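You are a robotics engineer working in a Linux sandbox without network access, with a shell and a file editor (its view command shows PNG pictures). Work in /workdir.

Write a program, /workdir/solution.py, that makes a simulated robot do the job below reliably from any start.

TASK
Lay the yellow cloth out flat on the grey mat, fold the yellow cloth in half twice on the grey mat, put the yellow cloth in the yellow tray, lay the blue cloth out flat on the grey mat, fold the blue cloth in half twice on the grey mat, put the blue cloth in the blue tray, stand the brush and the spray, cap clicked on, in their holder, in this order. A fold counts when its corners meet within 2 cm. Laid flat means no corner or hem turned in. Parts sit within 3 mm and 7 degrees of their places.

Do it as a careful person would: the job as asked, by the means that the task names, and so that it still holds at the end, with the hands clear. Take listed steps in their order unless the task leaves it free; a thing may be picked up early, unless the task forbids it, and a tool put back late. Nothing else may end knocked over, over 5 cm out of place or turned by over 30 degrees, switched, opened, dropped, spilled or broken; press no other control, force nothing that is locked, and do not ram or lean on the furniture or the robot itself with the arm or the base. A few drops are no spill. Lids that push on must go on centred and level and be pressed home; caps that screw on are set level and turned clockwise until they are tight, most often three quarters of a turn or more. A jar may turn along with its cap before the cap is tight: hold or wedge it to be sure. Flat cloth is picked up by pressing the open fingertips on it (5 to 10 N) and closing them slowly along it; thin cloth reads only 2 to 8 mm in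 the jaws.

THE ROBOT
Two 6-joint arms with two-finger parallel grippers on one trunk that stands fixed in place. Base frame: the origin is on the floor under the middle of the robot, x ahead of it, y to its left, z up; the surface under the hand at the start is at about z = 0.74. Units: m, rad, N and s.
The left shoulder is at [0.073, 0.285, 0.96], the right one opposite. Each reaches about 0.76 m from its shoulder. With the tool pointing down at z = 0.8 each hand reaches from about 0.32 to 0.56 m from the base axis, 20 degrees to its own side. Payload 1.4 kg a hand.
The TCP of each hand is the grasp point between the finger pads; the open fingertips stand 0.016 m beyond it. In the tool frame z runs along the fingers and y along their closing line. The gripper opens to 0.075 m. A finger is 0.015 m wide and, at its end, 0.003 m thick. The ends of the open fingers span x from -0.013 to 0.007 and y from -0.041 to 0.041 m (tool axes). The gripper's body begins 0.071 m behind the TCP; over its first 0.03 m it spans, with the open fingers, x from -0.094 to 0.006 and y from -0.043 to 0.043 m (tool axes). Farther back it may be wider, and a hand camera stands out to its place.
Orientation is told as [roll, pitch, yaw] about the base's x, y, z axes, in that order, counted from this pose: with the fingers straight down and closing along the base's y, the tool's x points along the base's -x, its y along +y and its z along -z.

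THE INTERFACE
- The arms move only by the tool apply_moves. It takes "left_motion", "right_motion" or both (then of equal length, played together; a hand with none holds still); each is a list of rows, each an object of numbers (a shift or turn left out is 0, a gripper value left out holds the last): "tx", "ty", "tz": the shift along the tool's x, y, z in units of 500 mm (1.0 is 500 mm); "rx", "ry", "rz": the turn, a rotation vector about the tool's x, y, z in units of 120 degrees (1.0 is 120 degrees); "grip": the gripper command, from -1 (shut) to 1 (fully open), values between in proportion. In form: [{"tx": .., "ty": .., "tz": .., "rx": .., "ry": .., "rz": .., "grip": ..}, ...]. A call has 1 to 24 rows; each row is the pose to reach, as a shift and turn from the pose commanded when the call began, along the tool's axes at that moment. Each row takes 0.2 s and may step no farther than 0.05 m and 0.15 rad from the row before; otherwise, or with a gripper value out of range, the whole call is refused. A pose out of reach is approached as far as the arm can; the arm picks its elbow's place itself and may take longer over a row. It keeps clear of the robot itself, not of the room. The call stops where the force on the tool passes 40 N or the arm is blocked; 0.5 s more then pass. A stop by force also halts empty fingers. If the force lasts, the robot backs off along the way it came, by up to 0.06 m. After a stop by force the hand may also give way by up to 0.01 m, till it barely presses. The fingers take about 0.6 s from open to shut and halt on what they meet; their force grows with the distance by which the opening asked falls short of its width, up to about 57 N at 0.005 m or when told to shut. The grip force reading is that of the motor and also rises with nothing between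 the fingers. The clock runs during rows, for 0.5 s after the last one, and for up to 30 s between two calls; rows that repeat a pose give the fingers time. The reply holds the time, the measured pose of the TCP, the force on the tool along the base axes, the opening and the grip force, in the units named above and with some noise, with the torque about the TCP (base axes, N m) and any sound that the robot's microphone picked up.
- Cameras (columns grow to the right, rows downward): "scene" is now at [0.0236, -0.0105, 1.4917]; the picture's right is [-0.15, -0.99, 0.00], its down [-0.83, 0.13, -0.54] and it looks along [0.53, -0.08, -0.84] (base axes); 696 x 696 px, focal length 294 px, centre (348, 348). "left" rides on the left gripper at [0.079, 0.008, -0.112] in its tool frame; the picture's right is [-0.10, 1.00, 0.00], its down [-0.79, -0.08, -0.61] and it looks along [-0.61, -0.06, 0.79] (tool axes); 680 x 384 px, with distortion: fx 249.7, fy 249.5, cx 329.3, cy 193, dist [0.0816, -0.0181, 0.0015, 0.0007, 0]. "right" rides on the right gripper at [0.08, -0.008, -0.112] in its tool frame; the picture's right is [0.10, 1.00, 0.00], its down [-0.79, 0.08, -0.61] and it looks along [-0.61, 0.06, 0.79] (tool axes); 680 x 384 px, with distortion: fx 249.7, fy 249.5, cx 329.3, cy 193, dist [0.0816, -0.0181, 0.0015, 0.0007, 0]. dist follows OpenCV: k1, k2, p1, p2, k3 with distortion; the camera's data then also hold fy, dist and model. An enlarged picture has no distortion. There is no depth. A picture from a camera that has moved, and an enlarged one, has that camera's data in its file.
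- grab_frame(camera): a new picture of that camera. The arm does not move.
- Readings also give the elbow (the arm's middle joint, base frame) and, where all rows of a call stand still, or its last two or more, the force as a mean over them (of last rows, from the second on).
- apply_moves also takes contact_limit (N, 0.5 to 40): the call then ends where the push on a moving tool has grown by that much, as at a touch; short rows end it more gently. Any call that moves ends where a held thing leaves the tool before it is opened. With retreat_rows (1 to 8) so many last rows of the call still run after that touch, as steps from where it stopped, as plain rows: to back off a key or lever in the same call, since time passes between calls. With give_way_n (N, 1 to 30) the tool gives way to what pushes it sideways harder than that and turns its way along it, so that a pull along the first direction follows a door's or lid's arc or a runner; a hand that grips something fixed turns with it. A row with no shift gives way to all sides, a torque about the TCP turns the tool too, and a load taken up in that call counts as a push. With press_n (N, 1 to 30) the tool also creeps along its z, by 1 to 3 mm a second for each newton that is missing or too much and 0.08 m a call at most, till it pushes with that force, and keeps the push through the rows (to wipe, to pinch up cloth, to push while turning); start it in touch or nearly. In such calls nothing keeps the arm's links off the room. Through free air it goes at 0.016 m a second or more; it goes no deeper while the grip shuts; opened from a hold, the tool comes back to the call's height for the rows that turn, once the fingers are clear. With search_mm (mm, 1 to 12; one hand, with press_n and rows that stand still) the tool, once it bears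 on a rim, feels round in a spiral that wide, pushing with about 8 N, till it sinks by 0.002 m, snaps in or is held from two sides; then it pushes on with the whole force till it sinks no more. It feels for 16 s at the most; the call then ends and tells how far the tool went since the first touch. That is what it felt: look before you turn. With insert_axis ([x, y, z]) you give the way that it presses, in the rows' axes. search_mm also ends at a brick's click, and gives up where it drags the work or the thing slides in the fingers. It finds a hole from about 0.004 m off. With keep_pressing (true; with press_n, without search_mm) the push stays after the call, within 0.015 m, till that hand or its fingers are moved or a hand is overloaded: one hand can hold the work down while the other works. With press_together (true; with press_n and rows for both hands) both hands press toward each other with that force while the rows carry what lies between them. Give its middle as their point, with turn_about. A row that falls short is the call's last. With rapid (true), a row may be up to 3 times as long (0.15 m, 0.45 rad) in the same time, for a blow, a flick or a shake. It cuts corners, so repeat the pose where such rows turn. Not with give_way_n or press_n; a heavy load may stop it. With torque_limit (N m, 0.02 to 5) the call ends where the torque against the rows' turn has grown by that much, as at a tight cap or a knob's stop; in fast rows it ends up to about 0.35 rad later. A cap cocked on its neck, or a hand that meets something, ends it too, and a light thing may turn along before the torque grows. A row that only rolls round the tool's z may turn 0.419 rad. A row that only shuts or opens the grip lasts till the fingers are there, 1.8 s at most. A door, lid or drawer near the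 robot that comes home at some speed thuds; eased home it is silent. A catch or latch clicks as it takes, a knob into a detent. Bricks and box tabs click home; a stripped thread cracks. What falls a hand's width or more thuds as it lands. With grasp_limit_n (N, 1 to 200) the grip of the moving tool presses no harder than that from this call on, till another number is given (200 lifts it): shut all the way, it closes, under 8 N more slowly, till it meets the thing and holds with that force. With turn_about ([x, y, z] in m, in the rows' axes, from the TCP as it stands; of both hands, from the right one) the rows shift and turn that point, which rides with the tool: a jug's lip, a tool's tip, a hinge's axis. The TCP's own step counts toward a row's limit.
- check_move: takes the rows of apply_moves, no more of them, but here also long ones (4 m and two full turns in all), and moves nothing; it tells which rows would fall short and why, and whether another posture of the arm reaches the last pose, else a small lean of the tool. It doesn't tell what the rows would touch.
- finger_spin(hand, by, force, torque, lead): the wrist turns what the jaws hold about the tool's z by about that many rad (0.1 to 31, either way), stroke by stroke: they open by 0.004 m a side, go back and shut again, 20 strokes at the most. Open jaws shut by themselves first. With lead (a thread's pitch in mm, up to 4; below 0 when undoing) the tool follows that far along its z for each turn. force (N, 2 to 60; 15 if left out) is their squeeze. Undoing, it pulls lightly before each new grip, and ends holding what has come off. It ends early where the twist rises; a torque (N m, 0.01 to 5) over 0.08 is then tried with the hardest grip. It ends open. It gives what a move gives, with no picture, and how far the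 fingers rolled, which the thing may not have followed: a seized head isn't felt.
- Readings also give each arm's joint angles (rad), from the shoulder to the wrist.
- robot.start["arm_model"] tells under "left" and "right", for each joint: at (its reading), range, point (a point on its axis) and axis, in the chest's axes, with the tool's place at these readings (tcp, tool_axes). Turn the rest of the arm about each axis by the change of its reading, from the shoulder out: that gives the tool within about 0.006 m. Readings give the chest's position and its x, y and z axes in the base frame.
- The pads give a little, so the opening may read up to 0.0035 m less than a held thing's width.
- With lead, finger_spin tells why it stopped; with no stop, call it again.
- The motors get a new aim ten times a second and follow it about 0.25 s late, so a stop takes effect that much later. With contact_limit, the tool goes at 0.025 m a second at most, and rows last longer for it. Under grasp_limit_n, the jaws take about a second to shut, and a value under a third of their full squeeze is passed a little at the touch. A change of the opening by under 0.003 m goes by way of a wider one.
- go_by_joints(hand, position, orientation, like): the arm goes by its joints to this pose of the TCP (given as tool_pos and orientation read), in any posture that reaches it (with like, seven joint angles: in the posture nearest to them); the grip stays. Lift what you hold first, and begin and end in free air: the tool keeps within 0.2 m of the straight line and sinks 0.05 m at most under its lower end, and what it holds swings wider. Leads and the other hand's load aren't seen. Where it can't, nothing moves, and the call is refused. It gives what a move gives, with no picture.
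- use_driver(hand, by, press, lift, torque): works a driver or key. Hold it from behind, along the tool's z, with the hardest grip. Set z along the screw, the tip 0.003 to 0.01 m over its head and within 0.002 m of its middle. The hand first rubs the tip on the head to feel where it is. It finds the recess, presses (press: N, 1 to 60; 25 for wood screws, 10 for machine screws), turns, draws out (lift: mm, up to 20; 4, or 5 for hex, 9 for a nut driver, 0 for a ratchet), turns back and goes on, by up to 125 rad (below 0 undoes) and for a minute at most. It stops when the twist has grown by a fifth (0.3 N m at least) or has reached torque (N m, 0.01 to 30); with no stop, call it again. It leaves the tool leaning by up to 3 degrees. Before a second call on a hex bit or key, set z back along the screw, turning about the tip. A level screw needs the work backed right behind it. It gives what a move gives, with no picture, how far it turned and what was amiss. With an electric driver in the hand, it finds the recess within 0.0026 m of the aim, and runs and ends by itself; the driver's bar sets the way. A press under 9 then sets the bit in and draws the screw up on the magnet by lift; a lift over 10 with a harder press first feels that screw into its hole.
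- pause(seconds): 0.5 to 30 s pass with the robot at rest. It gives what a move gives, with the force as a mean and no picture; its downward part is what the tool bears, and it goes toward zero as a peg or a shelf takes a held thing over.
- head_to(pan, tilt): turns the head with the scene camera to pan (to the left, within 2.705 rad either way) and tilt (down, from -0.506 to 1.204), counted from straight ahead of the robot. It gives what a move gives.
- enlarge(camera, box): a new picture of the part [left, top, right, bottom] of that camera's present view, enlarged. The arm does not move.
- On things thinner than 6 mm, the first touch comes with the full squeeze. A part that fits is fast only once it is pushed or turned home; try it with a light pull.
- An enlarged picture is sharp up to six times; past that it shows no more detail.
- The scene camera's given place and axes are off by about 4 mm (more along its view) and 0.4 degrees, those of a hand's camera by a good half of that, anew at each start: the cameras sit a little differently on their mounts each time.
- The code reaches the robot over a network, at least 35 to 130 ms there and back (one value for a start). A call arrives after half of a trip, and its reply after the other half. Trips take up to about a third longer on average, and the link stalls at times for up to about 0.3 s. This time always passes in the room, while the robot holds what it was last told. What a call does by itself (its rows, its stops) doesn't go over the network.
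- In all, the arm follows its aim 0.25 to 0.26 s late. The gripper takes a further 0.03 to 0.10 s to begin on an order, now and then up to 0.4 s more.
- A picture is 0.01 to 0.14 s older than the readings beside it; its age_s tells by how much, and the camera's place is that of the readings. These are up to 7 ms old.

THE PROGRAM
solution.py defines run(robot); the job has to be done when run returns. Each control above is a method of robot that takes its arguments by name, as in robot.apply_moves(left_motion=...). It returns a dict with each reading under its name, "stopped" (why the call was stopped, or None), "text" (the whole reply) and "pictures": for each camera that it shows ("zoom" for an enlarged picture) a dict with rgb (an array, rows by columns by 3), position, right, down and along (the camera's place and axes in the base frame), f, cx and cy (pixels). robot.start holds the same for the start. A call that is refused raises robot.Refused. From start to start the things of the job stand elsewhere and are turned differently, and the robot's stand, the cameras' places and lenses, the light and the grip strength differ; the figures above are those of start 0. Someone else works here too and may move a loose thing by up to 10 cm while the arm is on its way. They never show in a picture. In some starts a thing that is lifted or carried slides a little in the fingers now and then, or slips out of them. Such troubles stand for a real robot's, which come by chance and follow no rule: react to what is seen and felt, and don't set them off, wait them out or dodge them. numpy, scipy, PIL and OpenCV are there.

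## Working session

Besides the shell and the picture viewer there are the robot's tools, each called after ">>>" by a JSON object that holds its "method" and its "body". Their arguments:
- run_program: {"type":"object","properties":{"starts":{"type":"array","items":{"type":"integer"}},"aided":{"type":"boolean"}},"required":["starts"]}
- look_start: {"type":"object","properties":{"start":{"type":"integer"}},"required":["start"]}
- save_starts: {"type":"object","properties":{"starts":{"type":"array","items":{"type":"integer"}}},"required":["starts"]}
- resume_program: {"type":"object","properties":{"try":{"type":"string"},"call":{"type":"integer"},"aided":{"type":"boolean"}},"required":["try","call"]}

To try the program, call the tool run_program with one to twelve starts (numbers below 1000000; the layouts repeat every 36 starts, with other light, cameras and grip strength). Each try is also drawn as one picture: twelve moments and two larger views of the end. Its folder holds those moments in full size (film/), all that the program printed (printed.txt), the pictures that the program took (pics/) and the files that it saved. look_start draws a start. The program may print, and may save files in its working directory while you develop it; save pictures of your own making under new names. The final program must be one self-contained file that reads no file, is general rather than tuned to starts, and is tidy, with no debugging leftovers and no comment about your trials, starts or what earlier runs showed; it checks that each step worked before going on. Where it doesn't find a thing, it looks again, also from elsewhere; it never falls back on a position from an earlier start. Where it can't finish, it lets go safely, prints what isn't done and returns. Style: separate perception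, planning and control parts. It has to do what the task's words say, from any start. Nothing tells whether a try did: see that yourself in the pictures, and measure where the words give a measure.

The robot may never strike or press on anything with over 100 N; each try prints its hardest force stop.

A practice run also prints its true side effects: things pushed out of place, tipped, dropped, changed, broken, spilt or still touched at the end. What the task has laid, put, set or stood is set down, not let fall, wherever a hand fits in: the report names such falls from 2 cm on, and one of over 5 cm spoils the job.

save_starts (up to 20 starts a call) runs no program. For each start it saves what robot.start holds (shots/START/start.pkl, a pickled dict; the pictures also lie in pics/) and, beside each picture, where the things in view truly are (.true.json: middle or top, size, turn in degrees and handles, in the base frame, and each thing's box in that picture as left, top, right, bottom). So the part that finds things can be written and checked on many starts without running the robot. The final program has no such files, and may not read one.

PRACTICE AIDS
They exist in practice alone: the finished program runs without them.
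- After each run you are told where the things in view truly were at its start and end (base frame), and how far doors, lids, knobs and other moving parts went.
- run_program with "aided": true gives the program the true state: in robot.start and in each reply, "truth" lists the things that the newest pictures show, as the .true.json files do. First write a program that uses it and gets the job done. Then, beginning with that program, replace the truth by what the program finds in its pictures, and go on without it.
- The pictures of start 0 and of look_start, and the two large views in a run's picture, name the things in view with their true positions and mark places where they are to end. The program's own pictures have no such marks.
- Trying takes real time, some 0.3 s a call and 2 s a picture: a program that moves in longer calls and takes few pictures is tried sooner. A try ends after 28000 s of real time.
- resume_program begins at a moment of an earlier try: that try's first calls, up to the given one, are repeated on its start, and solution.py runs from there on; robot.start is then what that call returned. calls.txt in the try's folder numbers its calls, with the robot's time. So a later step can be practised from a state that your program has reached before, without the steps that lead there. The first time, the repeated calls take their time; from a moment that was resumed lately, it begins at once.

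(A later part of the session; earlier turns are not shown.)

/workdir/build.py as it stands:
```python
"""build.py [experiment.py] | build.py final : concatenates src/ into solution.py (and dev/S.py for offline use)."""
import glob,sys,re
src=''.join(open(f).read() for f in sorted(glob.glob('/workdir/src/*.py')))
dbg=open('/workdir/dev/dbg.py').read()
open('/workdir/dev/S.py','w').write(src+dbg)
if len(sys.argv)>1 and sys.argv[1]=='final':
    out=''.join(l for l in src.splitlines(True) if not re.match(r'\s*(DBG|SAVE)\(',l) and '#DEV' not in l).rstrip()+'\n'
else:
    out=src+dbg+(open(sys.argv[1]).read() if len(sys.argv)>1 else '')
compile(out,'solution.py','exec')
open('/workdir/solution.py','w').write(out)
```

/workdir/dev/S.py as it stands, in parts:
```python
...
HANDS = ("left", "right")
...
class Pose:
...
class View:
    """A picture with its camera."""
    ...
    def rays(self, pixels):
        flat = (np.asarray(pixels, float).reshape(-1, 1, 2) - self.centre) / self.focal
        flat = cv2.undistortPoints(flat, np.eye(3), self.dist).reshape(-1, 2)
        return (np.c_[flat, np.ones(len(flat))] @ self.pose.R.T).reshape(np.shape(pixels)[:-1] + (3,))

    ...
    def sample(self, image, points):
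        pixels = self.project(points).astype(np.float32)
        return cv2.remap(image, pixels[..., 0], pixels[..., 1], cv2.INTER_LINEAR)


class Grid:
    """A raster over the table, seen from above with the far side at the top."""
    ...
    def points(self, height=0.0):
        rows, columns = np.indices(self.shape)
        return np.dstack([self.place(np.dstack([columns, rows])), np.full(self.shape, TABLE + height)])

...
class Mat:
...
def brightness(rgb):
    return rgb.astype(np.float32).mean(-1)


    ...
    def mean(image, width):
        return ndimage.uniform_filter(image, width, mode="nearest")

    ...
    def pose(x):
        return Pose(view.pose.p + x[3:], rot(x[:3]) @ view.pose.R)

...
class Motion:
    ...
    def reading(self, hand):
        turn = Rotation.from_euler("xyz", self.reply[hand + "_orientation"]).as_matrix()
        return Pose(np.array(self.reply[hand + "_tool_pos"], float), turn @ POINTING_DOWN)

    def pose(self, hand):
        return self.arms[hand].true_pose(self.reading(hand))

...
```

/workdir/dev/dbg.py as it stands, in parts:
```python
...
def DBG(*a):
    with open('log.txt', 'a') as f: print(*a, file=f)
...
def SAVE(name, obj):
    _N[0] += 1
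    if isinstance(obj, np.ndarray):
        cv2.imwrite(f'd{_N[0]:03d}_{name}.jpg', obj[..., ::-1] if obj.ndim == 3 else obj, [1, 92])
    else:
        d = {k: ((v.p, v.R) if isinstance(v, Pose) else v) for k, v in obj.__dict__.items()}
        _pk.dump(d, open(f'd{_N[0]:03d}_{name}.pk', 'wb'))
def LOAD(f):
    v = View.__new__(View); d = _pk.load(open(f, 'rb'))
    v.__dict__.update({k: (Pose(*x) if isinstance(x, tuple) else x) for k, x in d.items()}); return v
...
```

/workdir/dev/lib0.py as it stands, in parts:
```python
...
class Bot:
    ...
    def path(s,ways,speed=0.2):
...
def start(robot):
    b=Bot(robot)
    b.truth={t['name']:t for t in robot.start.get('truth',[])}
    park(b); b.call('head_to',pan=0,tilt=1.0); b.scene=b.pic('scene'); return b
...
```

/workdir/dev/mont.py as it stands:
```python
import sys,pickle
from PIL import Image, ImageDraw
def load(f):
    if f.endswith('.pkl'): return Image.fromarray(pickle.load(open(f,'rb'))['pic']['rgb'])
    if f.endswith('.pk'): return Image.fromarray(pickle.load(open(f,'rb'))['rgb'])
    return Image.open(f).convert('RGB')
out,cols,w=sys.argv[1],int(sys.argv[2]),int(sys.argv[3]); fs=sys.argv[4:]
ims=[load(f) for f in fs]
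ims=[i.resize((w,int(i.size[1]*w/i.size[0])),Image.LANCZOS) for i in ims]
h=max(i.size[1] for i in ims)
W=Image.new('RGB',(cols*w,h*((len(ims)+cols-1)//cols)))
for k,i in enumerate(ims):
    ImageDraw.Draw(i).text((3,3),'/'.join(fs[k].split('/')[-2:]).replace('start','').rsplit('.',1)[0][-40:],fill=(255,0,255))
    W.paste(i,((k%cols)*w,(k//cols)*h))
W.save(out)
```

>>> {"method": "run_program", "body": {"starts": [0,1,2,4,5,10,15,16,21,24,31,34]}}

```text
start 0: the program ran to its end; ended at 43 s after 39 calls; force stops 0; side effects: none; picture: runs/010_start0/film.png
truly, at the start (base frame, m): yellow cloth middle [0.34, 0.263, 0.753]; grey mat top [0.433, 0.01, 0.74], turned -90.0 degrees; yellow tray top [0.573, 0.282, 0.744], turned -90.0 degrees; blue cloth middle [0.4, -0.291, 0.752]; blue tray top [0.573, -0.262, 0.744], turned -90.0 degrees; screen spray middle [0.371, -0.538, 0.786], turned -27.0 degrees; dust brush middle [0.495, -0.501, 0.787], turned 123.0 degrees; spray cap middle [0.325, -0.314, 0.754], turned 64.0 degrees; parcel box right front ear middle [0.297, -0.701, 0.741], turned to -0.0 degrees (shut 90.0, open 0.0); parcel box inner wall middle [0.418, -0.648, 0.741], turned to -0.0 degrees (shut 90.0, open 0.0); mended phone middle [0.468, -0.565, 0.748], turned -174.0 degrees; parcel box wall top middle [0.418, -0.675, 0.741], turned to -0.0 degrees (shut 90.0, open 0.0); parcel box front wall middle [0.418, -0.703, 0.741], turned to -0.0 degrees (shut 90.0, open 0.0); parcel box right side middle [0.297, -0.793, 0.741], turned to 0.0 degrees (shut 90.0, open 0.0); parcel box middle [0.418, -0.793, 0.741], turned -180.0 degrees
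truly, at the end (base frame, m): yellow cloth middle [0.34, 0.263, 0.753]; grey mat top [0.433, 0.01, 0.74], turned -90.0 degrees; yellow tray top [0.573, 0.282, 0.744], turned -90.0 degrees; blue cloth middle [0.4, -0.291, 0.752]; blue tray top [0.573, -0.262, 0.744], turned -90.0 degrees; screen spray middle [0.371, -0.538, 0.786], turned -27.0 degrees; dust brush middle [0.495, -0.501, 0.787], turned 123.0 degrees; spray cap middle [0.325, -0.314, 0.754], turned 64.0 degrees
truly, parts that move: parcel box right front ear turns from 90 (shut) to 0 (open) degrees: -0 at the start, -0 to -0 on the way, -0 at the end; parcel box inner wall turns from 90 (shut) to 0 (open) degrees: -0 at the start, -0 to -0 on the way, -0 at the end; parcel box wall top turns from 90 (shut) to 0 (open) degrees: -0 at the start, -0 to -0 on the way, -0 at the end; parcel box front wall turns from 90 (shut) to 0 (open) degrees: -0 at the start, -0 to -0 on the way, -0 at the end; parcel box right side turns from 90 (shut) to 0 (open) degrees: 0 at the start, 0 to 0 on the way, 0 at the end

start 1: the program ran to its end; ended at 43 s after 39 calls; force stops 0; side effects: none; picture: runs/010_start1/film.png
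truly, at the start (base frame, m): yellow cloth middle [0.356, 0.372, 0.754]; grey mat top [0.433, 0.11, 0.74], turned -90.0 degrees; yellow tray top [0.573, 0.382, 0.744], turned -90.0 degrees; blue cloth middle [0.362, -0.206, 0.753]; blue tray top [0.573, -0.162, 0.744], turned -90.0 degrees; screen spray middle [0.288, -0.233, 0.786], turned -154.0 degrees; dust brush middle [0.314, -0.306, 0.787], turned 88.0 degrees; spray cap middle [0.364, -0.388, 0.754], turned 134.0 degrees; blue tray middle [0.573, -0.162, 0.75], turned -90.0 degrees; yellow tray middle [0.573, 0.382, 0.75], turned -90.0 degrees
truly, at the end (base frame, m): yellow cloth middle [0.356, 0.372, 0.754]; grey mat top [0.433, 0.11, 0.74], turned -90.0 degrees; yellow tray top [0.573, 0.382, 0.744], turned -90.0 degrees; blue cloth middle [0.362, -0.206, 0.753]; blue tray top [0.573, -0.162, 0.744], turned -90.0 degrees; screen spray middle [0.288, -0.233, 0.786], turned -154.0 degrees; dust brush middle [0.314, -0.306, 0.787], turned 88.0 degrees; spray cap middle [0.364, -0.388, 0.754], turned 134.0 degrees; mended phone middle [0.468, -0.465, 0.748], turned -174.0 degrees

start 2: the program ran to its end; ended at 41 s after 37 calls; force stops 0; side effects: none; picture: runs/010_start2/film.png
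truly, at the start (base frame, m): yellow cloth middle [0.459, 0.367, 0.754]; grey mat top [0.533, 0.11, 0.74], turned -90.0 degrees; yellow tray top [0.673, 0.382, 0.744], turned -90.0 degrees; blue cloth middle [0.456, -0.201, 0.755]; blue tray top [0.673, -0.162, 0.744], turned -90.0 degrees; screen spray middle [0.468, -0.334, 0.786], turned -16.0 degrees; dust brush middle [0.409, -0.401, 0.787], turned -177.0 degrees; spray cap middle [0.392, -0.275, 0.754], turned 106.0 degrees; blue tray middle [0.673, -0.162, 0.75], turned -90.0 degrees
truly, at the end (base frame, m): yellow cloth middle [0.459, 0.367, 0.754]; grey mat top [0.533, 0.11, 0.74], turned -90.0 degrees; yellow tray top [0.673, 0.382, 0.744], turned -90.0 degrees; blue cloth middle [0.456, -0.201, 0.755]; blue tray top [0.673, -0.162, 0.744], turned -90.0 degrees; screen spray middle [0.468, -0.334, 0.786], turned -16.0 degrees; dust brush middle [0.409, -0.401, 0.787], turned -177.0 degrees; spray cap middle [0.392, -0.275, 0.754], turned 106.0 degrees

start 4: the program ran to its end; ended at 42 s after 39 calls; force stops 0; side effects: none; picture: runs/010_start4/film.png
truly, at the start (base frame, m): yellow cloth middle [0.454, 0.262, 0.754]; grey mat top [0.533, -0.04, 0.74], turned -90.0 degrees; yellow tray top [0.673, 0.232, 0.744], turned -90.0 degrees; blue cloth middle [0.45, -0.328, 0.751]; blue tray top [0.673, -0.312, 0.744], turned -90.0 degrees; screen spray middle [0.432, -0.619, 0.786], turned -109.0 degrees; dust brush middle [0.378, -0.438, 0.787], turned 124.0 degrees; spray cap middle [0.496, -0.549, 0.754], turned 158.0 degrees; parcel box right front ear middle [0.397, -0.751, 0.741], turned to -0.0 degrees (shut 90.0, open 0.0)
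truly, at the end (base frame, m): yellow cloth middle [0.454, 0.262, 0.754]; grey mat top [0.533, -0.04, 0.74], turned -90.0 degrees; yellow tray top [0.673, 0.232, 0.744], turned -90.0 degrees; blue cloth middle [0.45, -0.328, 0.751]; blue tray top [0.673, -0.312, 0.744], turned -90.0 degrees; screen spray middle [0.432, -0.619, 0.786], turned -109.0 degrees; dust brush middle [0.378, -0.438, 0.787], turned 124.0 degrees; spray cap middle [0.496, -0.549, 0.754], turned 158.0 degrees
truly, parts that move: parcel box right front ear turns from 90 (shut) to 0 (open) degrees: -0 at the start, -0 to -0 on the way, -0 at the end

start 5: the program ran to its end; ended at 42 s after 39 calls; force stops 0; side effects: none; picture: runs/010_start5/film.png
truly, at the start (base frame, m): yellow cloth middle [0.307, 0.305, 0.754]; grey mat top [0.383, 0.01, 0.74], turned -90.0 degrees; yellow tray top [0.523, 0.282, 0.744], turned -90.0 degrees; blue cloth middle [0.35, -0.291, 0.752]; blue tray top [0.523, -0.262, 0.744], turned -90.0 degrees; screen spray middle [0.231, -0.522, 0.786], turned 78.0 degrees; dust brush middle [0.297, -0.468, 0.787], turned 169.0 degrees; spray cap middle [0.254, -0.343, 0.754], turned -115.0 degrees; parcel box right front ear middle [0.247, -0.701, 0.741], turned to -0.0 degrees (shut 90.0, open 0.0); parcel box inner wall middle [0.368, -0.648, 0.741], turned to -0.0 degrees (shut 90.0, open 0.0); mended phone middle [0.418, -0.565, 0.748], turned -174.0 degrees; parcel box wall top middle [0.368, -0.675, 0.741], turned to -0.0 degrees (shut 90.0, open 0.0); parcel box front wall middle [0.368, -0.703, 0.741], turned to -0.0 degrees (shut 90.0, open 0.0); parcel box right side middle [0.247, -0.793, 0.741], turned to 0.0 degrees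 (shut 90.0, open 0.0); yellow tray middle [0.523, 0.282, 0.75], turned -90.0 degrees; parcel box middle [0.368, -0.793, 0.741], turned -180.0 degrees
truly, at the end (base frame, m): yellow cloth middle [0.307, 0.305, 0.754]; grey mat top [0.383, 0.01, 0.74], turned -90.0 degrees; yellow tray top [0.523, 0.282, 0.744], turned -90.0 degrees; blue cloth middle [0.35, -0.291, 0.752]; blue tray top [0.523, -0.262, 0.744], turned -90.0 degrees; screen spray middle [0.231, -0.522, 0.786], turned 78.0 degrees; dust brush middle [0.297, -0.468, 0.787], turned 169.0 degrees; spray cap middle [0.254, -0.343, 0.754], turned -115.0 degrees; yellow tray middle [0.523, 0.282, 0.75], turned -90.0 degrees; blue tray middle [0.523, -0.262, 0.75], turned -90.0 degrees
truly, parts that move: parcel box right front ear turns from 90 (shut) to 0 (open) degrees: -0 at the start, -0 to -0 on the way, -0 at the end; parcel box inner wall turns from 90 (shut) to 0 (open) degrees: -0 at the start, -0 to -0 on the way, -0 at the end; parcel box wall top turns from 90 (shut) to 0 (open) degrees: -0 at the start, -0 to -0 on the way, -0 at the end; parcel box front wall turns from 90 (shut) to 0 (open) degrees: -0 at the start, -0 to -0 on the way, -0 at the end; parcel box right side turns from 90 (shut) to 0 (open) degrees: 0 at the start, 0 to 0 on the way, 0 at the end

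start 10: the program ran to its end; ended at 46 s after 39 calls; force stops 0; side effects: none; picture: runs/010_start10/film.png
truly, at the start (base frame, m): yellow cloth middle [0.35, 0.493, 0.755]; grey mat top [0.433, 0.16, 0.74], turned -90.0 degrees; yellow tray top [0.573, 0.432, 0.744], turned -90.0 degrees; blue cloth middle [0.4, -0.141, 0.752]; blue tray top [0.573, -0.112, 0.744], turned -90.0 degrees; screen spray middle [0.351, -0.227, 0.786], turned 18.0 degrees; dust brush middle [0.408, -0.344, 0.787], turned -27.0 degrees; spray cap middle [0.295, -0.322, 0.754], turned -45.0 degrees; blue tray middle [0.573, -0.112, 0.75], turned -90.0 degrees; yellow tray middle [0.573, 0.432, 0.75], turned -90.0 degrees; mended phone middle [0.468, -0.415, 0.748], turned -174.0 degrees
truly, at the end (base frame, m): yellow cloth middle [0.35, 0.493, 0.755]; grey mat top [0.433, 0.16, 0.74], turned -90.0 degrees; yellow tray top [0.573, 0.432, 0.744], turned -90.0 degrees; blue cloth middle [0.4, -0.141, 0.752]; blue tray top [0.573, -0.112, 0.744], turned -90.0 degrees; screen spray middle [0.351, -0.227, 0.786], turned 18.0 degrees; dust brush middle [0.408, -0.344, 0.787], turned -27.0 degrees; spray cap middle [0.295, -0.322, 0.754], turned -45.0 degrees; mended phone middle [0.468, -0.415, 0.748], turned -174.0 degrees; parcel box inner wall middle [0.418, -0.498, 0.741], turned to -0.0 degrees (shut 90.0, open 0.0)
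truly, parts that move: parcel box inner wall turns from 90 (shut) to 0 (open) degrees: -0 at the start, -0 to -0 on the way, -0 at the end; parcel box wall top turns from 90 (shut) to 0 (open) degrees: -0 at the start, -0 to -0 on the way, -0 at the end; parcel box right front ear turns from 90 (shut) to 0 (open) degrees: -0 at the start, -0 to -0 on the way, -0 at the end

start 15: the program ran to its end; ended at 39 s after 35 calls; force stops 0; side effects: none; picture: runs/010_start15/film.png
truly, at the start (base frame, m): yellow cloth middle [0.421, 0.478, 0.754]; grey mat top [0.483, 0.16, 0.74], turned -90.0 degrees; yellow tray top [0.623, 0.432, 0.744], turned -90.0 degrees; blue cloth middle [0.45, -0.141, 0.752]; blue tray top [0.623, -0.112, 0.744], turned -90.0 degrees; screen spray middle [0.365, -0.236, 0.786], turned 67.0 degrees; dust brush middle [0.363, -0.338, 0.787], turned 53.0 degrees; spray cap middle [0.307, -0.26, 0.754], turned 34.0 degrees; parcel box right front ear middle [0.347, -0.551, 0.741], turned to -0.0 degrees (shut 90.0, open 0.0); parcel box inner wall middle [0.468, -0.498, 0.741], turned to -0.0 degrees (shut 90.0, open 0.0); parcel box right side middle [0.347, -0.643, 0.741], turned to 0.0 degrees (shut 90.0, open 0.0); parcel box wall top middle [0.468, -0.525, 0.741], turned to -0.0 degrees (shut 90.0, open 0.0); parcel box front wall middle [0.468, -0.553, 0.741], turned to -0.0 degrees (shut 90.0, open 0.0); mended phone middle [0.518, -0.415, 0.748], turned -174.0 degrees; parcel box middle [0.468, -0.643, 0.741], turned -180.0 degrees; parcel box right back ear middle [0.348, -0.734, 0.741], turned to 0.0 degrees (shut 90.0, open 0.0)
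truly, at the end (base frame, m): yellow cloth middle [0.421, 0.478, 0.754]; grey mat top [0.483, 0.16, 0.74], turned -90.0 degrees; yellow tray top [0.623, 0.432, 0.744], turned -90.0 degrees; blue cloth middle [0.45, -0.141, 0.752]; blue tray top [0.623, -0.112, 0.744], turned -90.0 degrees; screen spray middle [0.365, -0.236, 0.786], turned 67.0 degrees; dust brush middle [0.363, -0.338, 0.787], turned 53.0 degrees; spray cap middle [0.307, -0.26, 0.754], turned 34.0 degrees; mended phone middle [0.518, -0.415, 0.748], turned -174.0 degrees
truly, parts that move: parcel box right front ear turns from 90 (shut) to 0 (open) degrees: -0 at the start, -0 to -0 on the way, -0 at the end; parcel box inner wall turns from 90 (shut) to 0 (open) degrees: -0 at the start, -0 to -0 on the way, -0 at the end; parcel box right side turns from 90 (shut) to 0 (open) degrees: 0 at the start, 0 to 0 on the way, 0 at the end; parcel box wall top turns from 90 (shut) to 0 (open) degrees: -0 at the start, -0 to -0 on the way, -0 at the end; parcel box front wall turns from 90 (shut) to 0 (open) degrees: -0 at the start, -0 to -0 on the way, -0 at the end; parcel box right back ear turns from 90 (shut) to 0 (open) degrees: 0 at the start, 0 to 0 on the way, 0 at the end

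start 16: the program ran to its end; ended at 48 s after 39 calls; force stops 0; side effects: none; picture: runs/010_start16/film.png
truly, at the start (base frame, m): yellow cloth middle [0.402, 0.423, 0.753]; grey mat top [0.483, 0.11, 0.74], turned -90.0 degrees; yellow tray top [0.623, 0.382, 0.744], turned -90.0 degrees; blue cloth middle [0.405, -0.171, 0.757]; blue tray top [0.623, -0.162, 0.744], turned -90.0 degrees; screen spray middle [0.34, -0.292, 0.786], turned 80.0 degrees; dust brush middle [0.614, -0.431, 0.787], turned 140.0 degrees; spray cap middle [0.327, -0.354, 0.754], turned 39.0 degrees; parcel box right front ear middle [0.347, -0.601, 0.741], turned to -0.0 degrees (shut 90.0, open 0.0); parcel box inner wall middle [0.468, -0.548, 0.741], turned to -0.0 degrees (shut 90.0, open 0.0); parcel box wall top middle [0.468, -0.575, 0.741], turned to -0.0 degrees (shut 90.0, open 0.0); parcel box right side middle [0.347, -0.693, 0.741], turned to 0.0 degrees (shut 90.0, open 0.0); parcel box front wall middle [0.468, -0.603, 0.741], turned to -0.0 degrees (shut 90.0, open 0.0); mended phone middle [0.518, -0.465, 0.748], turned -174.0 degrees; parcel box middle [0.468, -0.693, 0.741], turned -180.0 degrees; parcel box right back ear middle [0.348, -0.784, 0.741], turned to 0.0 degrees (shut 90.0, open 0.0)
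truly, at the end (base frame, m): yellow cloth middle [0.402, 0.423, 0.753]; grey mat top [0.483, 0.11, 0.74], turned -90.0 degrees; yellow tray top [0.623, 0.382, 0.744], turned -90.0 degrees; blue cloth middle [0.405, -0.171, 0.757]; blue tray top [0.623, -0.162, 0.744], turned -90.0 degrees; screen spray middle [0.34, -0.292, 0.786], turned 80.0 degrees; dust brush middle [0.614, -0.431, 0.787], turned 140.0 degrees; spray cap middle [0.327, -0.354, 0.754], turned 39.0 degrees
truly, parts that move: parcel box right front ear turns from 90 (shut) to 0 (open) degrees: -0 at the start, -0 to -0 on the way, -0 at the end; parcel box inner wall turns from 90 (shut) to 0 (open) degrees: -0 at the start, -0 to -0 on the way, -0 at the end; parcel box wall top turns from 90 (shut) to 0 (open) degrees: -0 at the start, -0 to -0 on the way, -0 at the end; parcel box right side turns from 90 (shut) to 0 (open) degrees: 0 at the start, 0 to 0 on the way, 0 at the end; parcel box front wall turns from 90 (shut) to 0 (open) degrees: -0 at the start, -0 to -0 on the way, -0 at the end; parcel box right back ear turns from 90 (shut) to 0 (open) degrees: 0 at the start, 0 to 0 on the way, 0 at the end

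start 21: the program ran to its end; ended at 42 s after 39 calls; force stops 0; side effects: none; picture: runs/010_start21/film.png
truly, at the start (base frame, m): yellow cloth middle [0.362, 0.428, 0.755]; grey mat top [0.433, 0.11, 0.74], turned -90.0 degrees; yellow tray top [0.573, 0.382, 0.744], turned -90.0 degrees; blue cloth middle [0.334, -0.16, 0.753]; blue tray top [0.573, -0.162, 0.744], turned -90.0 degrees; screen spray middle [0.304, -0.408, 0.786], turned 77.0 degrees; dust brush middle [0.32, -0.254, 0.787], turned -80.0 degrees; spray cap middle [0.268, -0.342, 0.754], turned 71.0 degrees; blue tray middle [0.573, -0.162, 0.75], turned -90.0 degrees; mended phone middle [0.468, -0.465, 0.748], turned -174.0 degrees; parcel box inner wall middle [0.418, -0.548, 0.741], turned to -0.0 degrees (shut 90.0, open 0.0); parcel box wall top middle [0.418, -0.575, 0.741], turned to -0.0 degrees (shut 90.0, open 0.0); yellow tray middle [0.573, 0.382, 0.75], turned -90.0 degrees
truly, at the end (base frame, m): yellow cloth middle [0.362, 0.428, 0.755]; grey mat top [0.433, 0.11, 0.74], turned -90.0 degrees; yellow tray top [0.573, 0.382, 0.744], turned -90.0 degrees; blue cloth middle [0.334, -0.16, 0.753]; blue tray top [0.573, -0.162, 0.744], turned -90.0 degrees; screen spray middle [0.304, -0.408, 0.786], turned 77.0 degrees; dust brush middle [0.32, -0.254, 0.787], turned -80.0 degrees; spray cap middle [0.268, -0.342, 0.754], turned 71.0 degrees; mended phone middle [0.468, -0.465, 0.748], turned -174.0 degrees
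truly, parts that move: parcel box inner wall turns from 90 (shut) to 0 (open) degrees: -0 at the start, -0 to -0 on the way, -0 at the end; parcel box wall top turns from 90 (shut) to 0 (open) degrees: -0 at the start, -0 to -0 on the way, -0 at the end

start 24: the program ran to its end; ended at 45 s after 39 calls; force stops 0; side effects: none; picture: runs/010_start24/film.png
truly, at the start (base frame, m): yellow cloth middle [0.45, 0.224, 0.755]; grey mat top [0.533, 0.01, 0.74], turned -90.0 degrees; yellow tray top [0.673, 0.282, 0.744], turned -90.0 degrees; blue cloth middle [0.45, -0.288, 0.755]; blue tray top [0.673, -0.262, 0.744], turned -90.0 degrees; screen spray middle [0.379, -0.437, 0.786], turned -156.0 degrees; dust brush middle [0.366, -0.503, 0.787], turned -14.0 degrees; spray cap middle [0.494, -0.502, 0.754], turned -59.0 degrees; parcel box right front ear middle [0.397, -0.701, 0.741], turned to -0.0 degrees (shut 90.0, open 0.0); parcel box inner wall middle [0.518, -0.648, 0.741], turned to -0.0 degrees (shut 90.0, open 0.0); parcel box right side middle [0.397, -0.793, 0.741], turned to 0.0 degrees (shut 90.0, open 0.0); parcel box wall top middle [0.518, -0.675, 0.741], turned to -0.0 degrees (shut 90.0, open 0.0); mended phone middle [0.568, -0.565, 0.748], turned -174.0 degrees
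truly, at the end (base frame, m): yellow cloth middle [0.45, 0.224, 0.755]; grey mat top [0.533, 0.01, 0.74], turned -90.0 degrees; yellow tray top [0.673, 0.282, 0.744], turned -90.0 degrees; blue cloth middle [0.45, -0.288, 0.755]; blue tray top [0.673, -0.262, 0.744], turned -90.0 degrees; screen spray middle [0.379, -0.437, 0.786], turned -156.0 degrees; dust brush middle [0.366, -0.503, 0.787], turned -14.0 degrees; spray cap middle [0.494, -0.502, 0.754], turned -59.0 degrees
truly, parts that move: parcel box right front ear turns from 90 (shut) to 0 (open) degrees: -0 at the start, -0 to -0 on the way, -0 at the end; parcel box inner wall turns from 90 (shut) to 0 (open) degrees: -0 at the start, -0 to -0 on the way, -0 at the end; parcel box right side turns from 90 (shut) to 0 (open) degrees: 0 at the start, 0 to 0 on the way, 0 at the end; parcel box wall top turns from 90 (shut) to 0 (open) degrees: -0 at the start, -0 to -0 on the way, -0 at the end

start 31: the program ran to its end; ended at 38 s after 35 calls; force stops 0; side effects: none; picture: runs/010_start31/film.png
truly, at the start (base frame, m): yellow cloth middle [0.403, 0.427, 0.752]; grey mat top [0.483, 0.16, 0.74], turned -90.0 degrees; yellow tray top [0.623, 0.432, 0.744], turned -90.0 degrees; blue cloth middle [0.409, -0.154, 0.756]; blue tray top [0.623, -0.112, 0.744], turned -90.0 degrees; screen spray middle [0.39, -0.304, 0.786], turned 123.0 degrees; dust brush middle [0.332, -0.339, 0.787], turned -149.0 degrees; spray cap middle [0.379, -0.418, 0.754], turned -40.0 degrees; blue tray middle [0.623, -0.112, 0.75], turned -90.0 degrees; mended phone middle [0.518, -0.415, 0.748], turned -174.0 degrees
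truly, at the end (base frame, m): yellow cloth middle [0.403, 0.427, 0.752]; grey mat top [0.483, 0.16, 0.74], turned -90.0 degrees; yellow tray top [0.623, 0.432, 0.744], turned -90.0 degrees; blue cloth middle [0.409, -0.154, 0.756]; blue tray top [0.623, -0.112, 0.744], turned -90.0 degrees; screen spray middle [0.39, -0.304, 0.786], turned 123.0 degrees; dust brush middle [0.332, -0.339, 0.787], turned -149.0 degrees; spray cap middle [0.379, -0.418, 0.754], turned -40.0 degrees; mended phone middle [0.518, -0.415, 0.748], turned -174.0 degrees; parcel box inner wall middle [0.468, -0.498, 0.741], turned to -0.0 degrees (shut 90.0, open 0.0)
truly, parts that move: parcel box inner wall turns from 90 (shut) to 0 (open) degrees: -0 at the start, -0 to -0 on the way, -0 at the end; parcel box right front ear turns from 90 (shut) to 0 (open) degrees: -0 at the start, -0 to -0 on the way, -0 at the end

start 34: the program ran to its end; ended at 42 s after 39 calls; force stops 0; side effects: none; picture: runs/010_start34/film.png
truly, at the start (base frame, m): yellow cloth middle [0.411, 0.396, 0.755]; grey mat top [0.483, 0.06, 0.74], turned -90.0 degrees; yellow tray top [0.623, 0.332, 0.744], turned -90.0 degrees; blue cloth middle [0.45, -0.241, 0.752]; blue tray top [0.623, -0.212, 0.744], turned -90.0 degrees; screen spray middle [0.328, -0.252, 0.786], turned -96.0 degrees; dust brush middle [0.427, -0.382, 0.787], turned -99.0 degrees; spray cap middle [0.378, -0.341, 0.754], turned -165.0 degrees; blue tray middle [0.623, -0.212, 0.75], turned -90.0 degrees; yellow tray middle [0.623, 0.332, 0.75], turned -90.0 degrees
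truly, at the end (base frame, m): yellow cloth middle [0.411, 0.396, 0.755]; grey mat top [0.483, 0.06, 0.74], turned -90.0 degrees; yellow tray top [0.623, 0.332, 0.744], turned -90.0 degrees; blue cloth middle [0.45, -0.241, 0.752]; blue tray top [0.623, -0.212, 0.744], turned -90.0 degrees; screen spray middle [0.328, -0.252, 0.786], turned -96.0 degrees; dust brush middle [0.427, -0.382, 0.787], turned -99.0 degrees; spray cap middle [0.378, -0.341, 0.754], turned -165.0 degrees
```

```bash
cd /workdir; cat runs/010_start0/log.txt; tail -qn3 runs/010_start{1,15,31}/log.txt; grep -c pred runs/010_*/log.txt | cut -d: -f2 | tr '\n' ' '; grep -h "^Mat" runs/010_*/log.txt | cut -d'[' -f3; grep '!' runs/010_*/log.txt; python3 dev/mont.py pics/a.png 2 680 runs/010_start{0,4}/*tips*
```

```text
left pred err [ 1.34  0.75 -0.01] [11.   4.3  0.6] 0.7
left pred err [ 0.06  0.23 -0.17] [-0.2  0.3  0.5] 0.8
left pred err [-0.15 -0.01 -0.34] [-0.6 -0.6 -1.5] 0.3
left pred err [0.11 0.14 0.06] [ 1.1  0.5 -0. ] 0.7
left pred err [ 0.02 -0.06 -0.04] [-1.1  0.5 -0.1] 0.5
left pred err [-0.09  0.07  0.08] [ 0.8  1.4 -0.1] 0.4
left pred err [ 0.07 -0.33 -0.03] [-1.1 -1.  -0.8] 2.7
right pred err [ 0.07 -2.08  1.77] [ 5.6  1.7 -3.6] 0.9
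right pred err [ 0.05 -0.32  0.18] [ 0.6  2.8 -0.7] 1.1
right pred err [-0.02  0.04  0.29] [-0.9 -1.1 -0.1] 0.3
right pred err [-0.24  0.15 -0.01] [ 0.7  0.4 -1.1] 0.7
right pred err [-0.03 -0.05  0.08] [-0.4 -0.1 -1.7] 0.7
right pred err [ 0.11  0.1  -0.05] [ 0.1 -0.6  0.5] 0.5
right pred err [-0.04 -0.12 -0.06] [-0.5  0.1 -0.2] 2.4
Mat(middle=array([0.442, 0.012]), yaw=0.0) [#34 t=42.7 real=84]
left [-0.   -0.34  0.59  1.15  0.14 -0.15  0.27 -0.11  0.  ] [14.5  2.4 -1.8] [ 0.01 -0.04  0.02] [-0.4 -1.  -0.7]
right [ 0.49  0.23 -0.16 -1.78  0.61 -1.47 -0.37 -0.35  0.08] [1.7 1.5 0.1] [0.12 0.03 0.01] [-1.4 -1.7  0. ]
Mat(middle=array([0.434, 0.116]), yaw=0.0) [#34 t=42.8 real=71]
left [ 0.18  0.77  0.28 -2.22  0.94  2.76  0.23 -0.95 -0.03] [-8.8  7.   2.3] [ 0.11  0.09 -0.07] [ 0.7  1.6 -2. ]
right [ 0.33  0.1   0.99  0.33  0.84  2.51 -0.16 -0.74  0.05] [ 5.3  4.2 -0.9] [-0.22 -0.13  0.  ] [ 1.9  1.7 -4.6]
Mat(middle=array([0.478, 0.148]), yaw=0.0) [#30 t=38.0 real=74]
left [-0.18  0.3  -0.42 -1.86 -0.48 -0.98  0.19 -0.24  0.03] [-16.8 -12.1   1.6] [-0.05 -0.12 -0.03] [ 1.9  3.5 -2.5]
right [ 0.81 -0.16  1.63 -0.08  1.34 -2.21 -0.27 -0.82  0.13] [  1.5 -12.3  -0.5] [-0.19  0.19 -0.03] [ 2.3 -0.1 -1.4]
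Mat(middle=array([0.482, 0.16 ]), yaw=0.0) [#30 t=37.7 real=67]
left [-0.36  0.26  0.41  1.97 -3.15 -1.07  0.17 -0.57  0.06] [ 8.7  5.8 -0.6] [-0.06 -0.19  0.03] [ 2.8 -0.4 -0.9]
right [ 0.27 -0.23  0.74 -0.23  0.3   1.52 -0.22 -0.5   0.04] [ 1.  -1.8 -2.5] [-0.22 -0.07  0.  ] [ 1.1  1.2 -0.4]
14 14 14 12 14 13 14 14 12 14 14 14 #34 t=42.7 real=84]
#34 t=42.8 real=71]
#34 t=45.5 real=84]
#30 t=38.0 real=74]
#34 t=46.9 real=77]
#32 t=40.3 real=67]
#34 t=41.8 real=75]
#34 t=44.5 real=77]
#30 t=37.7 real=67]
#34 t=41.9 real=74]
#34 t=41.3 real=72]
#34 t=41.5 real=82]
runs/010_start10/log.txt:   ! 30 apply_moves right hand out of reach, approached as far as the arm can row 4 (row 4: the arm would meet the other arm; short by 0.029 m and 0.087 rad) []
```

View /workdir/pics/a.png

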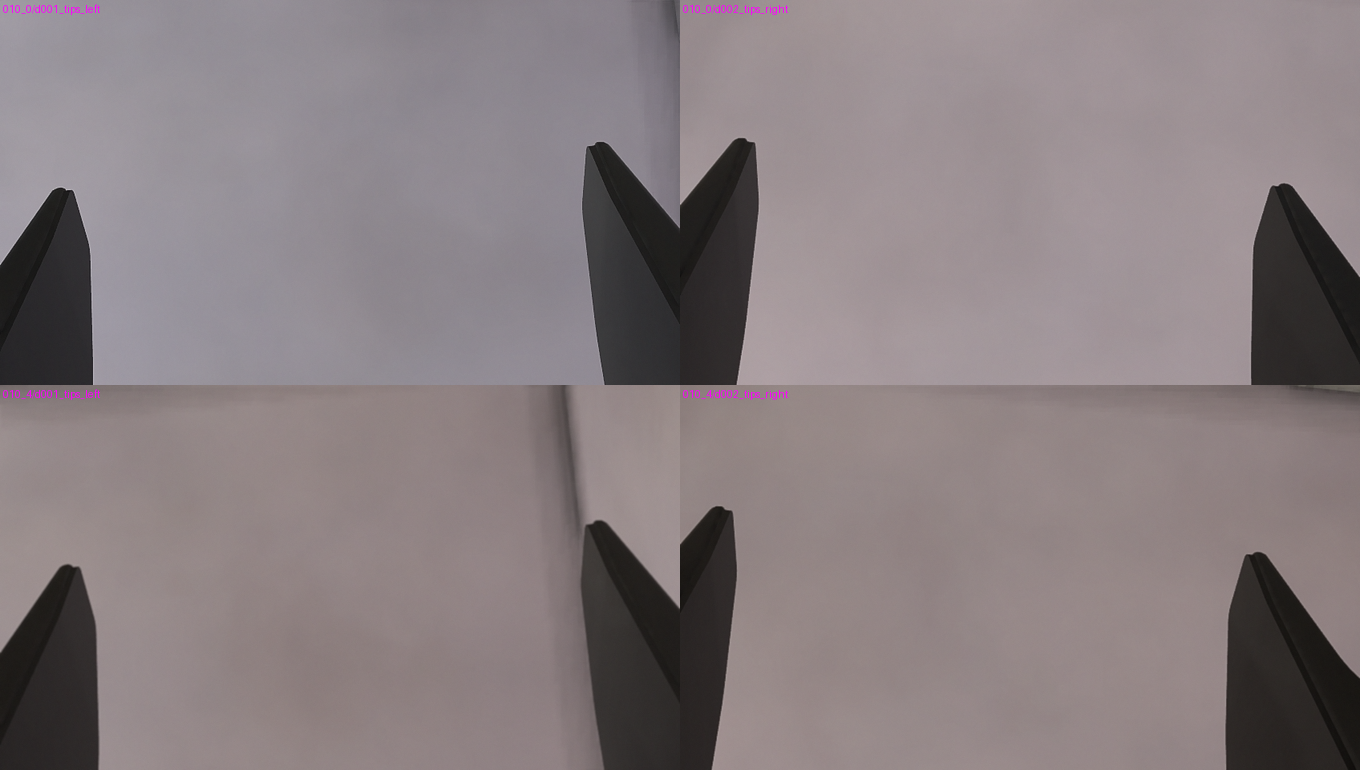

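```bash
cd /workdir
cat > dev/tips.py <<'E'
import sys,glob; sys.path.insert(0,'/workdir/dev')
from S import *
def tip_pixels(view):
    light=cv2.GaussianBlur(brightness(view.rgb),(0,0),0.8)
    dark=light<0.5*(np.median(light[:60])+np.percentile(light,8))*0.9
    labels,n=ndimage.label(dark); out=[]
    for side in (0,1):
        half=labels[-1,:340] if side==0 else labels[-1,340:]
        k=np.bincount(half[half>0]).argmax()
        r,c=np.nonzero(labels==k); top=r<r.min()+8
        out.append([c[top].mean(),r[top].mean()])
    return np.array(out)
for h in HANDS:
    A=[]
    for f in sorted(glob.glob(f'runs/010_*/*tips_{h}.pk')):
        v=LOAD(f); px=tip_pixels(v); v.pose=Pose(v.reading.R.T@(v.told.p-v.reading.p),v.reading.R.T@v.told.R)
        r=v.rays(px); P=v.pose.p+r*((0.016-v.pose.p[2])/r[:,2:])
        A.append(np.r_[P[:,0].mean(),P[:,1].mean(),P[1,1]-P[0,1]-v.width,P[1,0]-P[0,0],v.width,v.errors[15:]]*1e3)
    A=np.array(A); print(h); print(A.round(1)); print(A.mean(0).round(2),A.std(0).round(2))
E
python3 dev/tips.py
```

```text
left
[[ 4.5  1.5  4.1  0.1 74.9 -0.4 -1.  -0.7]
 [ 4.8 -0.8  2.6  0.1 74.9  0.7  1.6 -2. ]
 [ 6.9  0.2  5.3  0.1 74.9 -2.  -1.2  0.5]
 [ 4.7 -2.8  1.7 -0.  74.9  1.9  3.5 -2.5]
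 [ 6.1  0.3  5.3 -0.7 75.  -1.8  0.3  0.4]
 [-1.3  1.3  5.8 -0.  75.1  3.7 -0.3  1.5]
 [ 5.8  0.6  1.4 -0.2 75.   1.5  1.1 -2.6]
 [ 5.  -1.   4.   0.1 75.1 -0.1  1.  -0.4]
 [ 4.1  0.5  2.7  0.1 74.9  2.8 -0.4 -0.9]
 [ 4.  -1.7  3.1  0.4 75.1  2.   2.3 -1. ]
 [ 5.5  2.   2.4 -0.3 75.   0.7 -1.  -2.9]
 [ 6.  -1.6  4.2  0.4 74.7 -0.5  1.2 -0.6]]
[ 4.67 -0.12  3.54  0.01 74.96  0.71  0.59 -0.94] [2.   1.41 1.4  0.27 0.11 1.7  1.39 1.31]
right
[[ 4.7  2.3  5.2  0.2 74.6 -1.4 -1.7  0. ]
 [ 3.8 -2.5  2.2  0.1 74.9  1.9  1.7 -4.6]
 [ 0.5  0.6  3.7 -0.1 75.2  4.3  0.2 -1.5]
 [ 2.4 -0.2  3.1 -0.2 74.8  2.3 -0.1 -1.4]
 [ 6.5 -1.   2.7 -0.2 75.1 -0.2  0.2 -2.5]
 [ 3.3  1.3  4.  -0.3 75.   1.5 -0.9 -1.4]
 [ 4.7 -0.3  7.8 -0.2 74.9 -3.3  0.6  2. ]
 [ 5.8  1.4  4.9  0.8 74.8 -2.2 -2.6 -0.4]
 [ 3.8 -0.7  4.3 -0.9 75.   1.1  1.2 -0.4]
 [ 5.3 -1.9  3.  -0.2 74.9 -0.7  1.5 -2.2]
 [ 7.5 -1.4  3.2 -0.  75.1 -0.9  0.3 -1.3]
 [ 7.4 -2.4  6.4  0.2 75.2 -5.5  2.6  2.1]]
[ 4.64 -0.41  4.2  -0.07 74.96 -0.26  0.24 -0.96] [1.97 1.48 1.57 0.38 0.17 2.56 1.4  1.76]
```

```bash
cd /workdir; python3 - <<'E'
import sys,glob; sys.path.insert(0,'/workdir/dev')
from S import *
for col,s in (('yellow',1),('blue',-1)):
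    ims=[]
    for d in sorted(glob.glob('runs/010_*')):
        v=LOAD(glob.glob(d+f'/*{col}.pk')[0]); mat=np.array(eval(open(d+'/mat.txt').read()))
        g=Grid(mat+[-0.04,0.29*s],[0.17,0.16],0.001); ims.append(v.sample(v.rgb,g.points()))
    cv2.imwrite(f'pics/{col}.png',np.vstack([np.hstack(ims[:6]),np.hstack(ims[6:])])[...,::-1])
cv2.imwrite('pics/a.png',np.vstack([cv2.imread('pics/yellow.png'),cv2.imread('pics/blue.png')]))
E
```

```text
(no output)
```

View /workdir/pics/a.png

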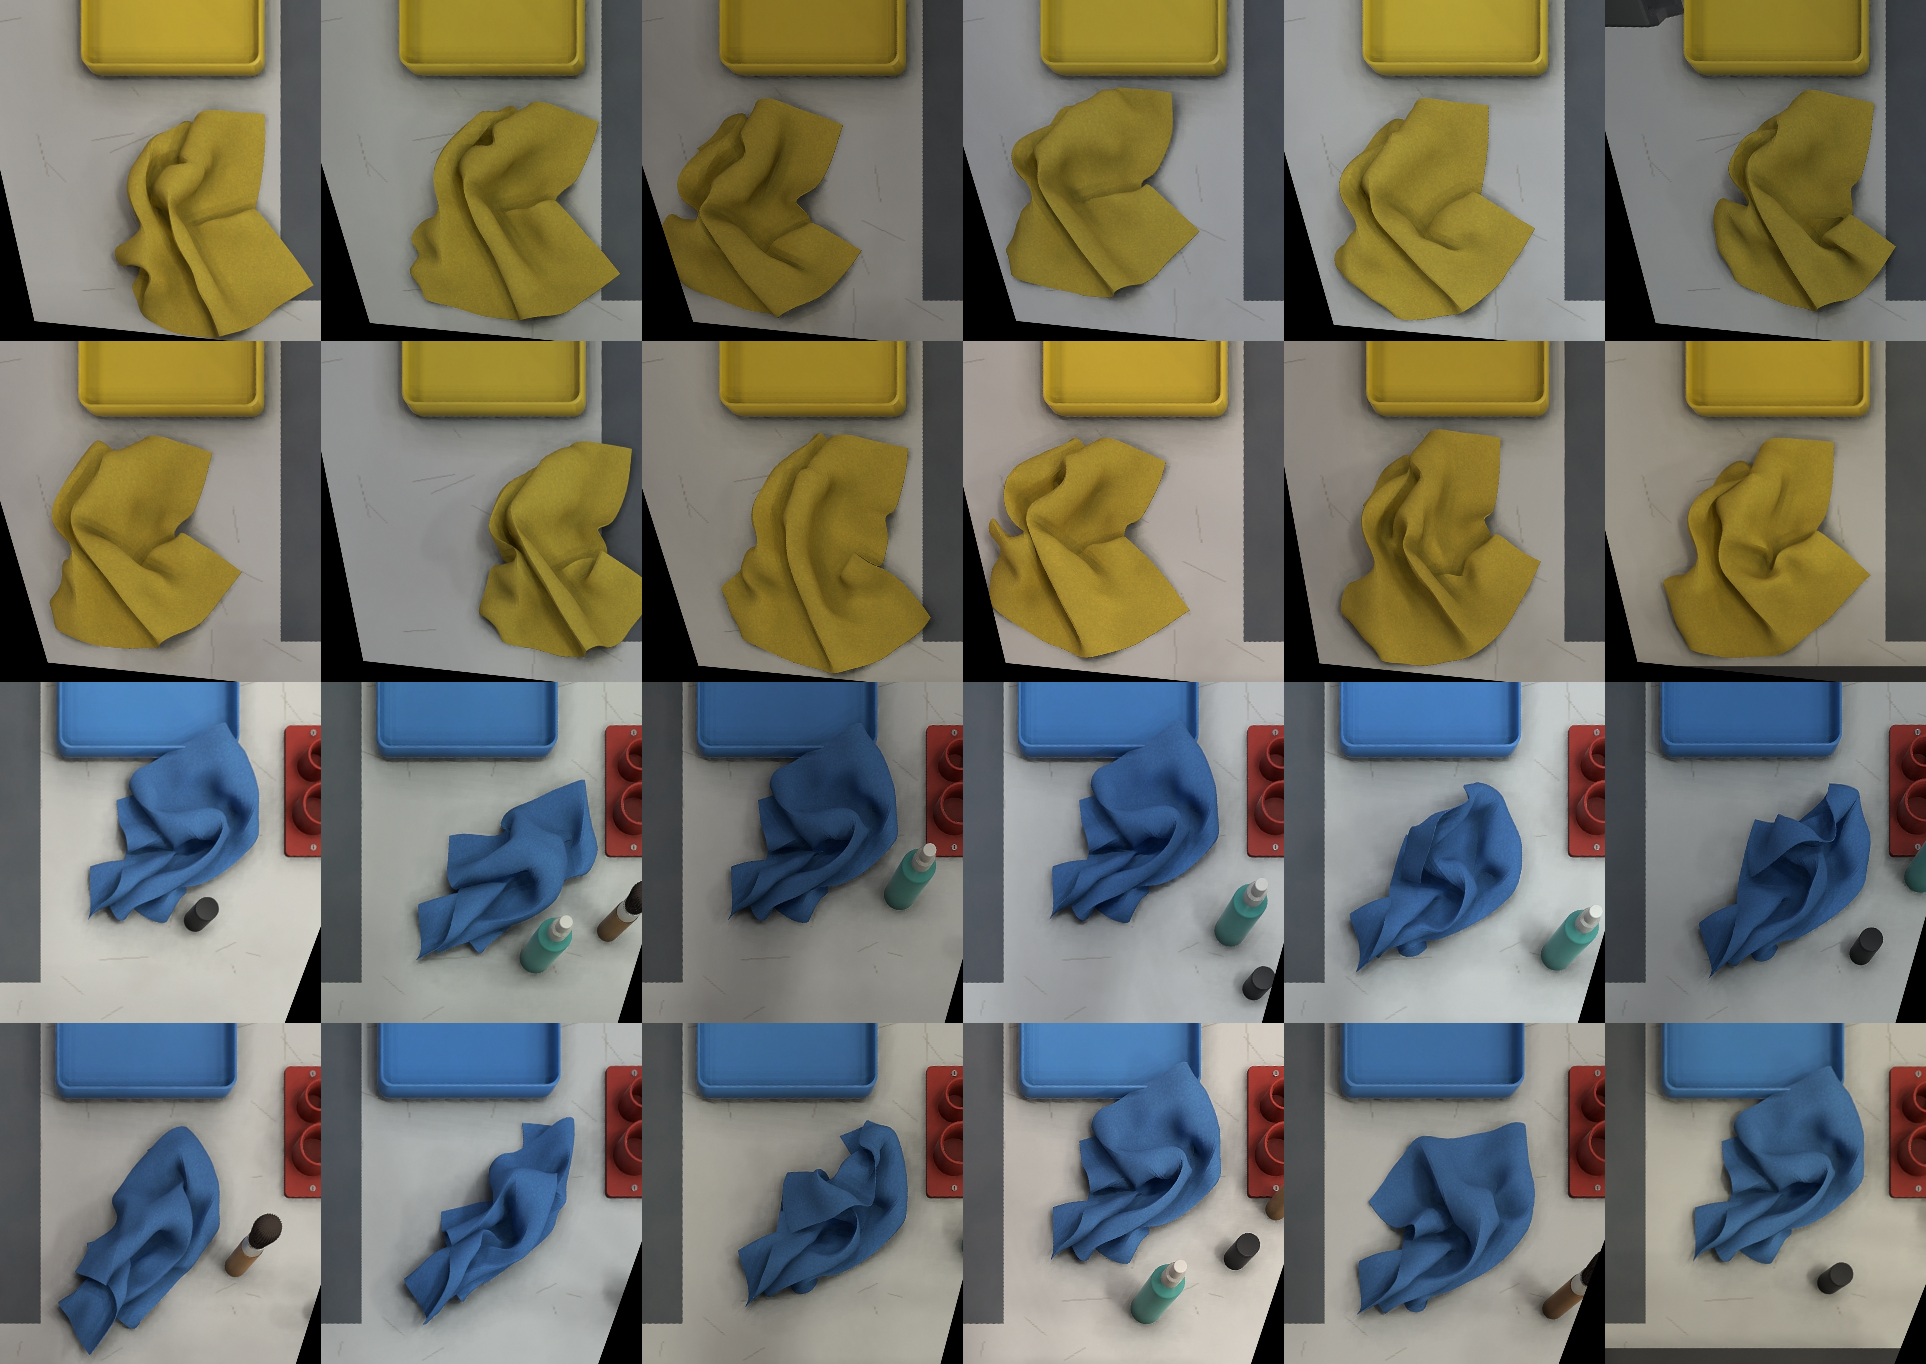

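```bash
cd /workdir; python3 - <<'E'
import sys,glob; sys.path.insert(0,'/workdir/dev')
from S import *
v=LOAD('runs/010_start0/d001_tips_left.pk'); v.pose=Pose(v.reading.R.T@(v.told.p-v.reading.p)+v.errors[15:],v.reading.R.T@v.told.R)
def ony(v,px,y):
    r=v.rays(np.array(px,float)); return ((v.pose.p+r*((y-v.pose.p[1])/r[:,1:2]))*1e3).round(1)[:,[0,2]].tolist()
print(ony(v,[[587,147],[582,205],[590,290],[604,384],[600,185],[640,265],[680,322]],0.0375))
print(ony(v,[[73,191],[90,250],[93,384],[55,240],[0,345]],-0.0375))
import pickle
st=pickle.load(open('shots/0/start.pkl','rb')); w=View(st['pictures']['left']); w.pose=v.pose
print(ony(w,[[397,158],[396,172],[404,230],[418,285]],0.0375))
E
```

```text
[[6.0, 12.2], [-3.9, 12.5], [-13.2, 4.1], [-20.9, -7.7], [5.1, 3.6], [6.8, -17.0], [10.4, -31.9]]
[[3.5, 16.1], [-7.3, 16.1], [-21.3, 0.4], [3.6, 3.2], [7.1, -23.3]]
[[5.7, 11.3], [-3.4, 10.9], [-23.8, -15.7], [-30.4, -44.3]]
```

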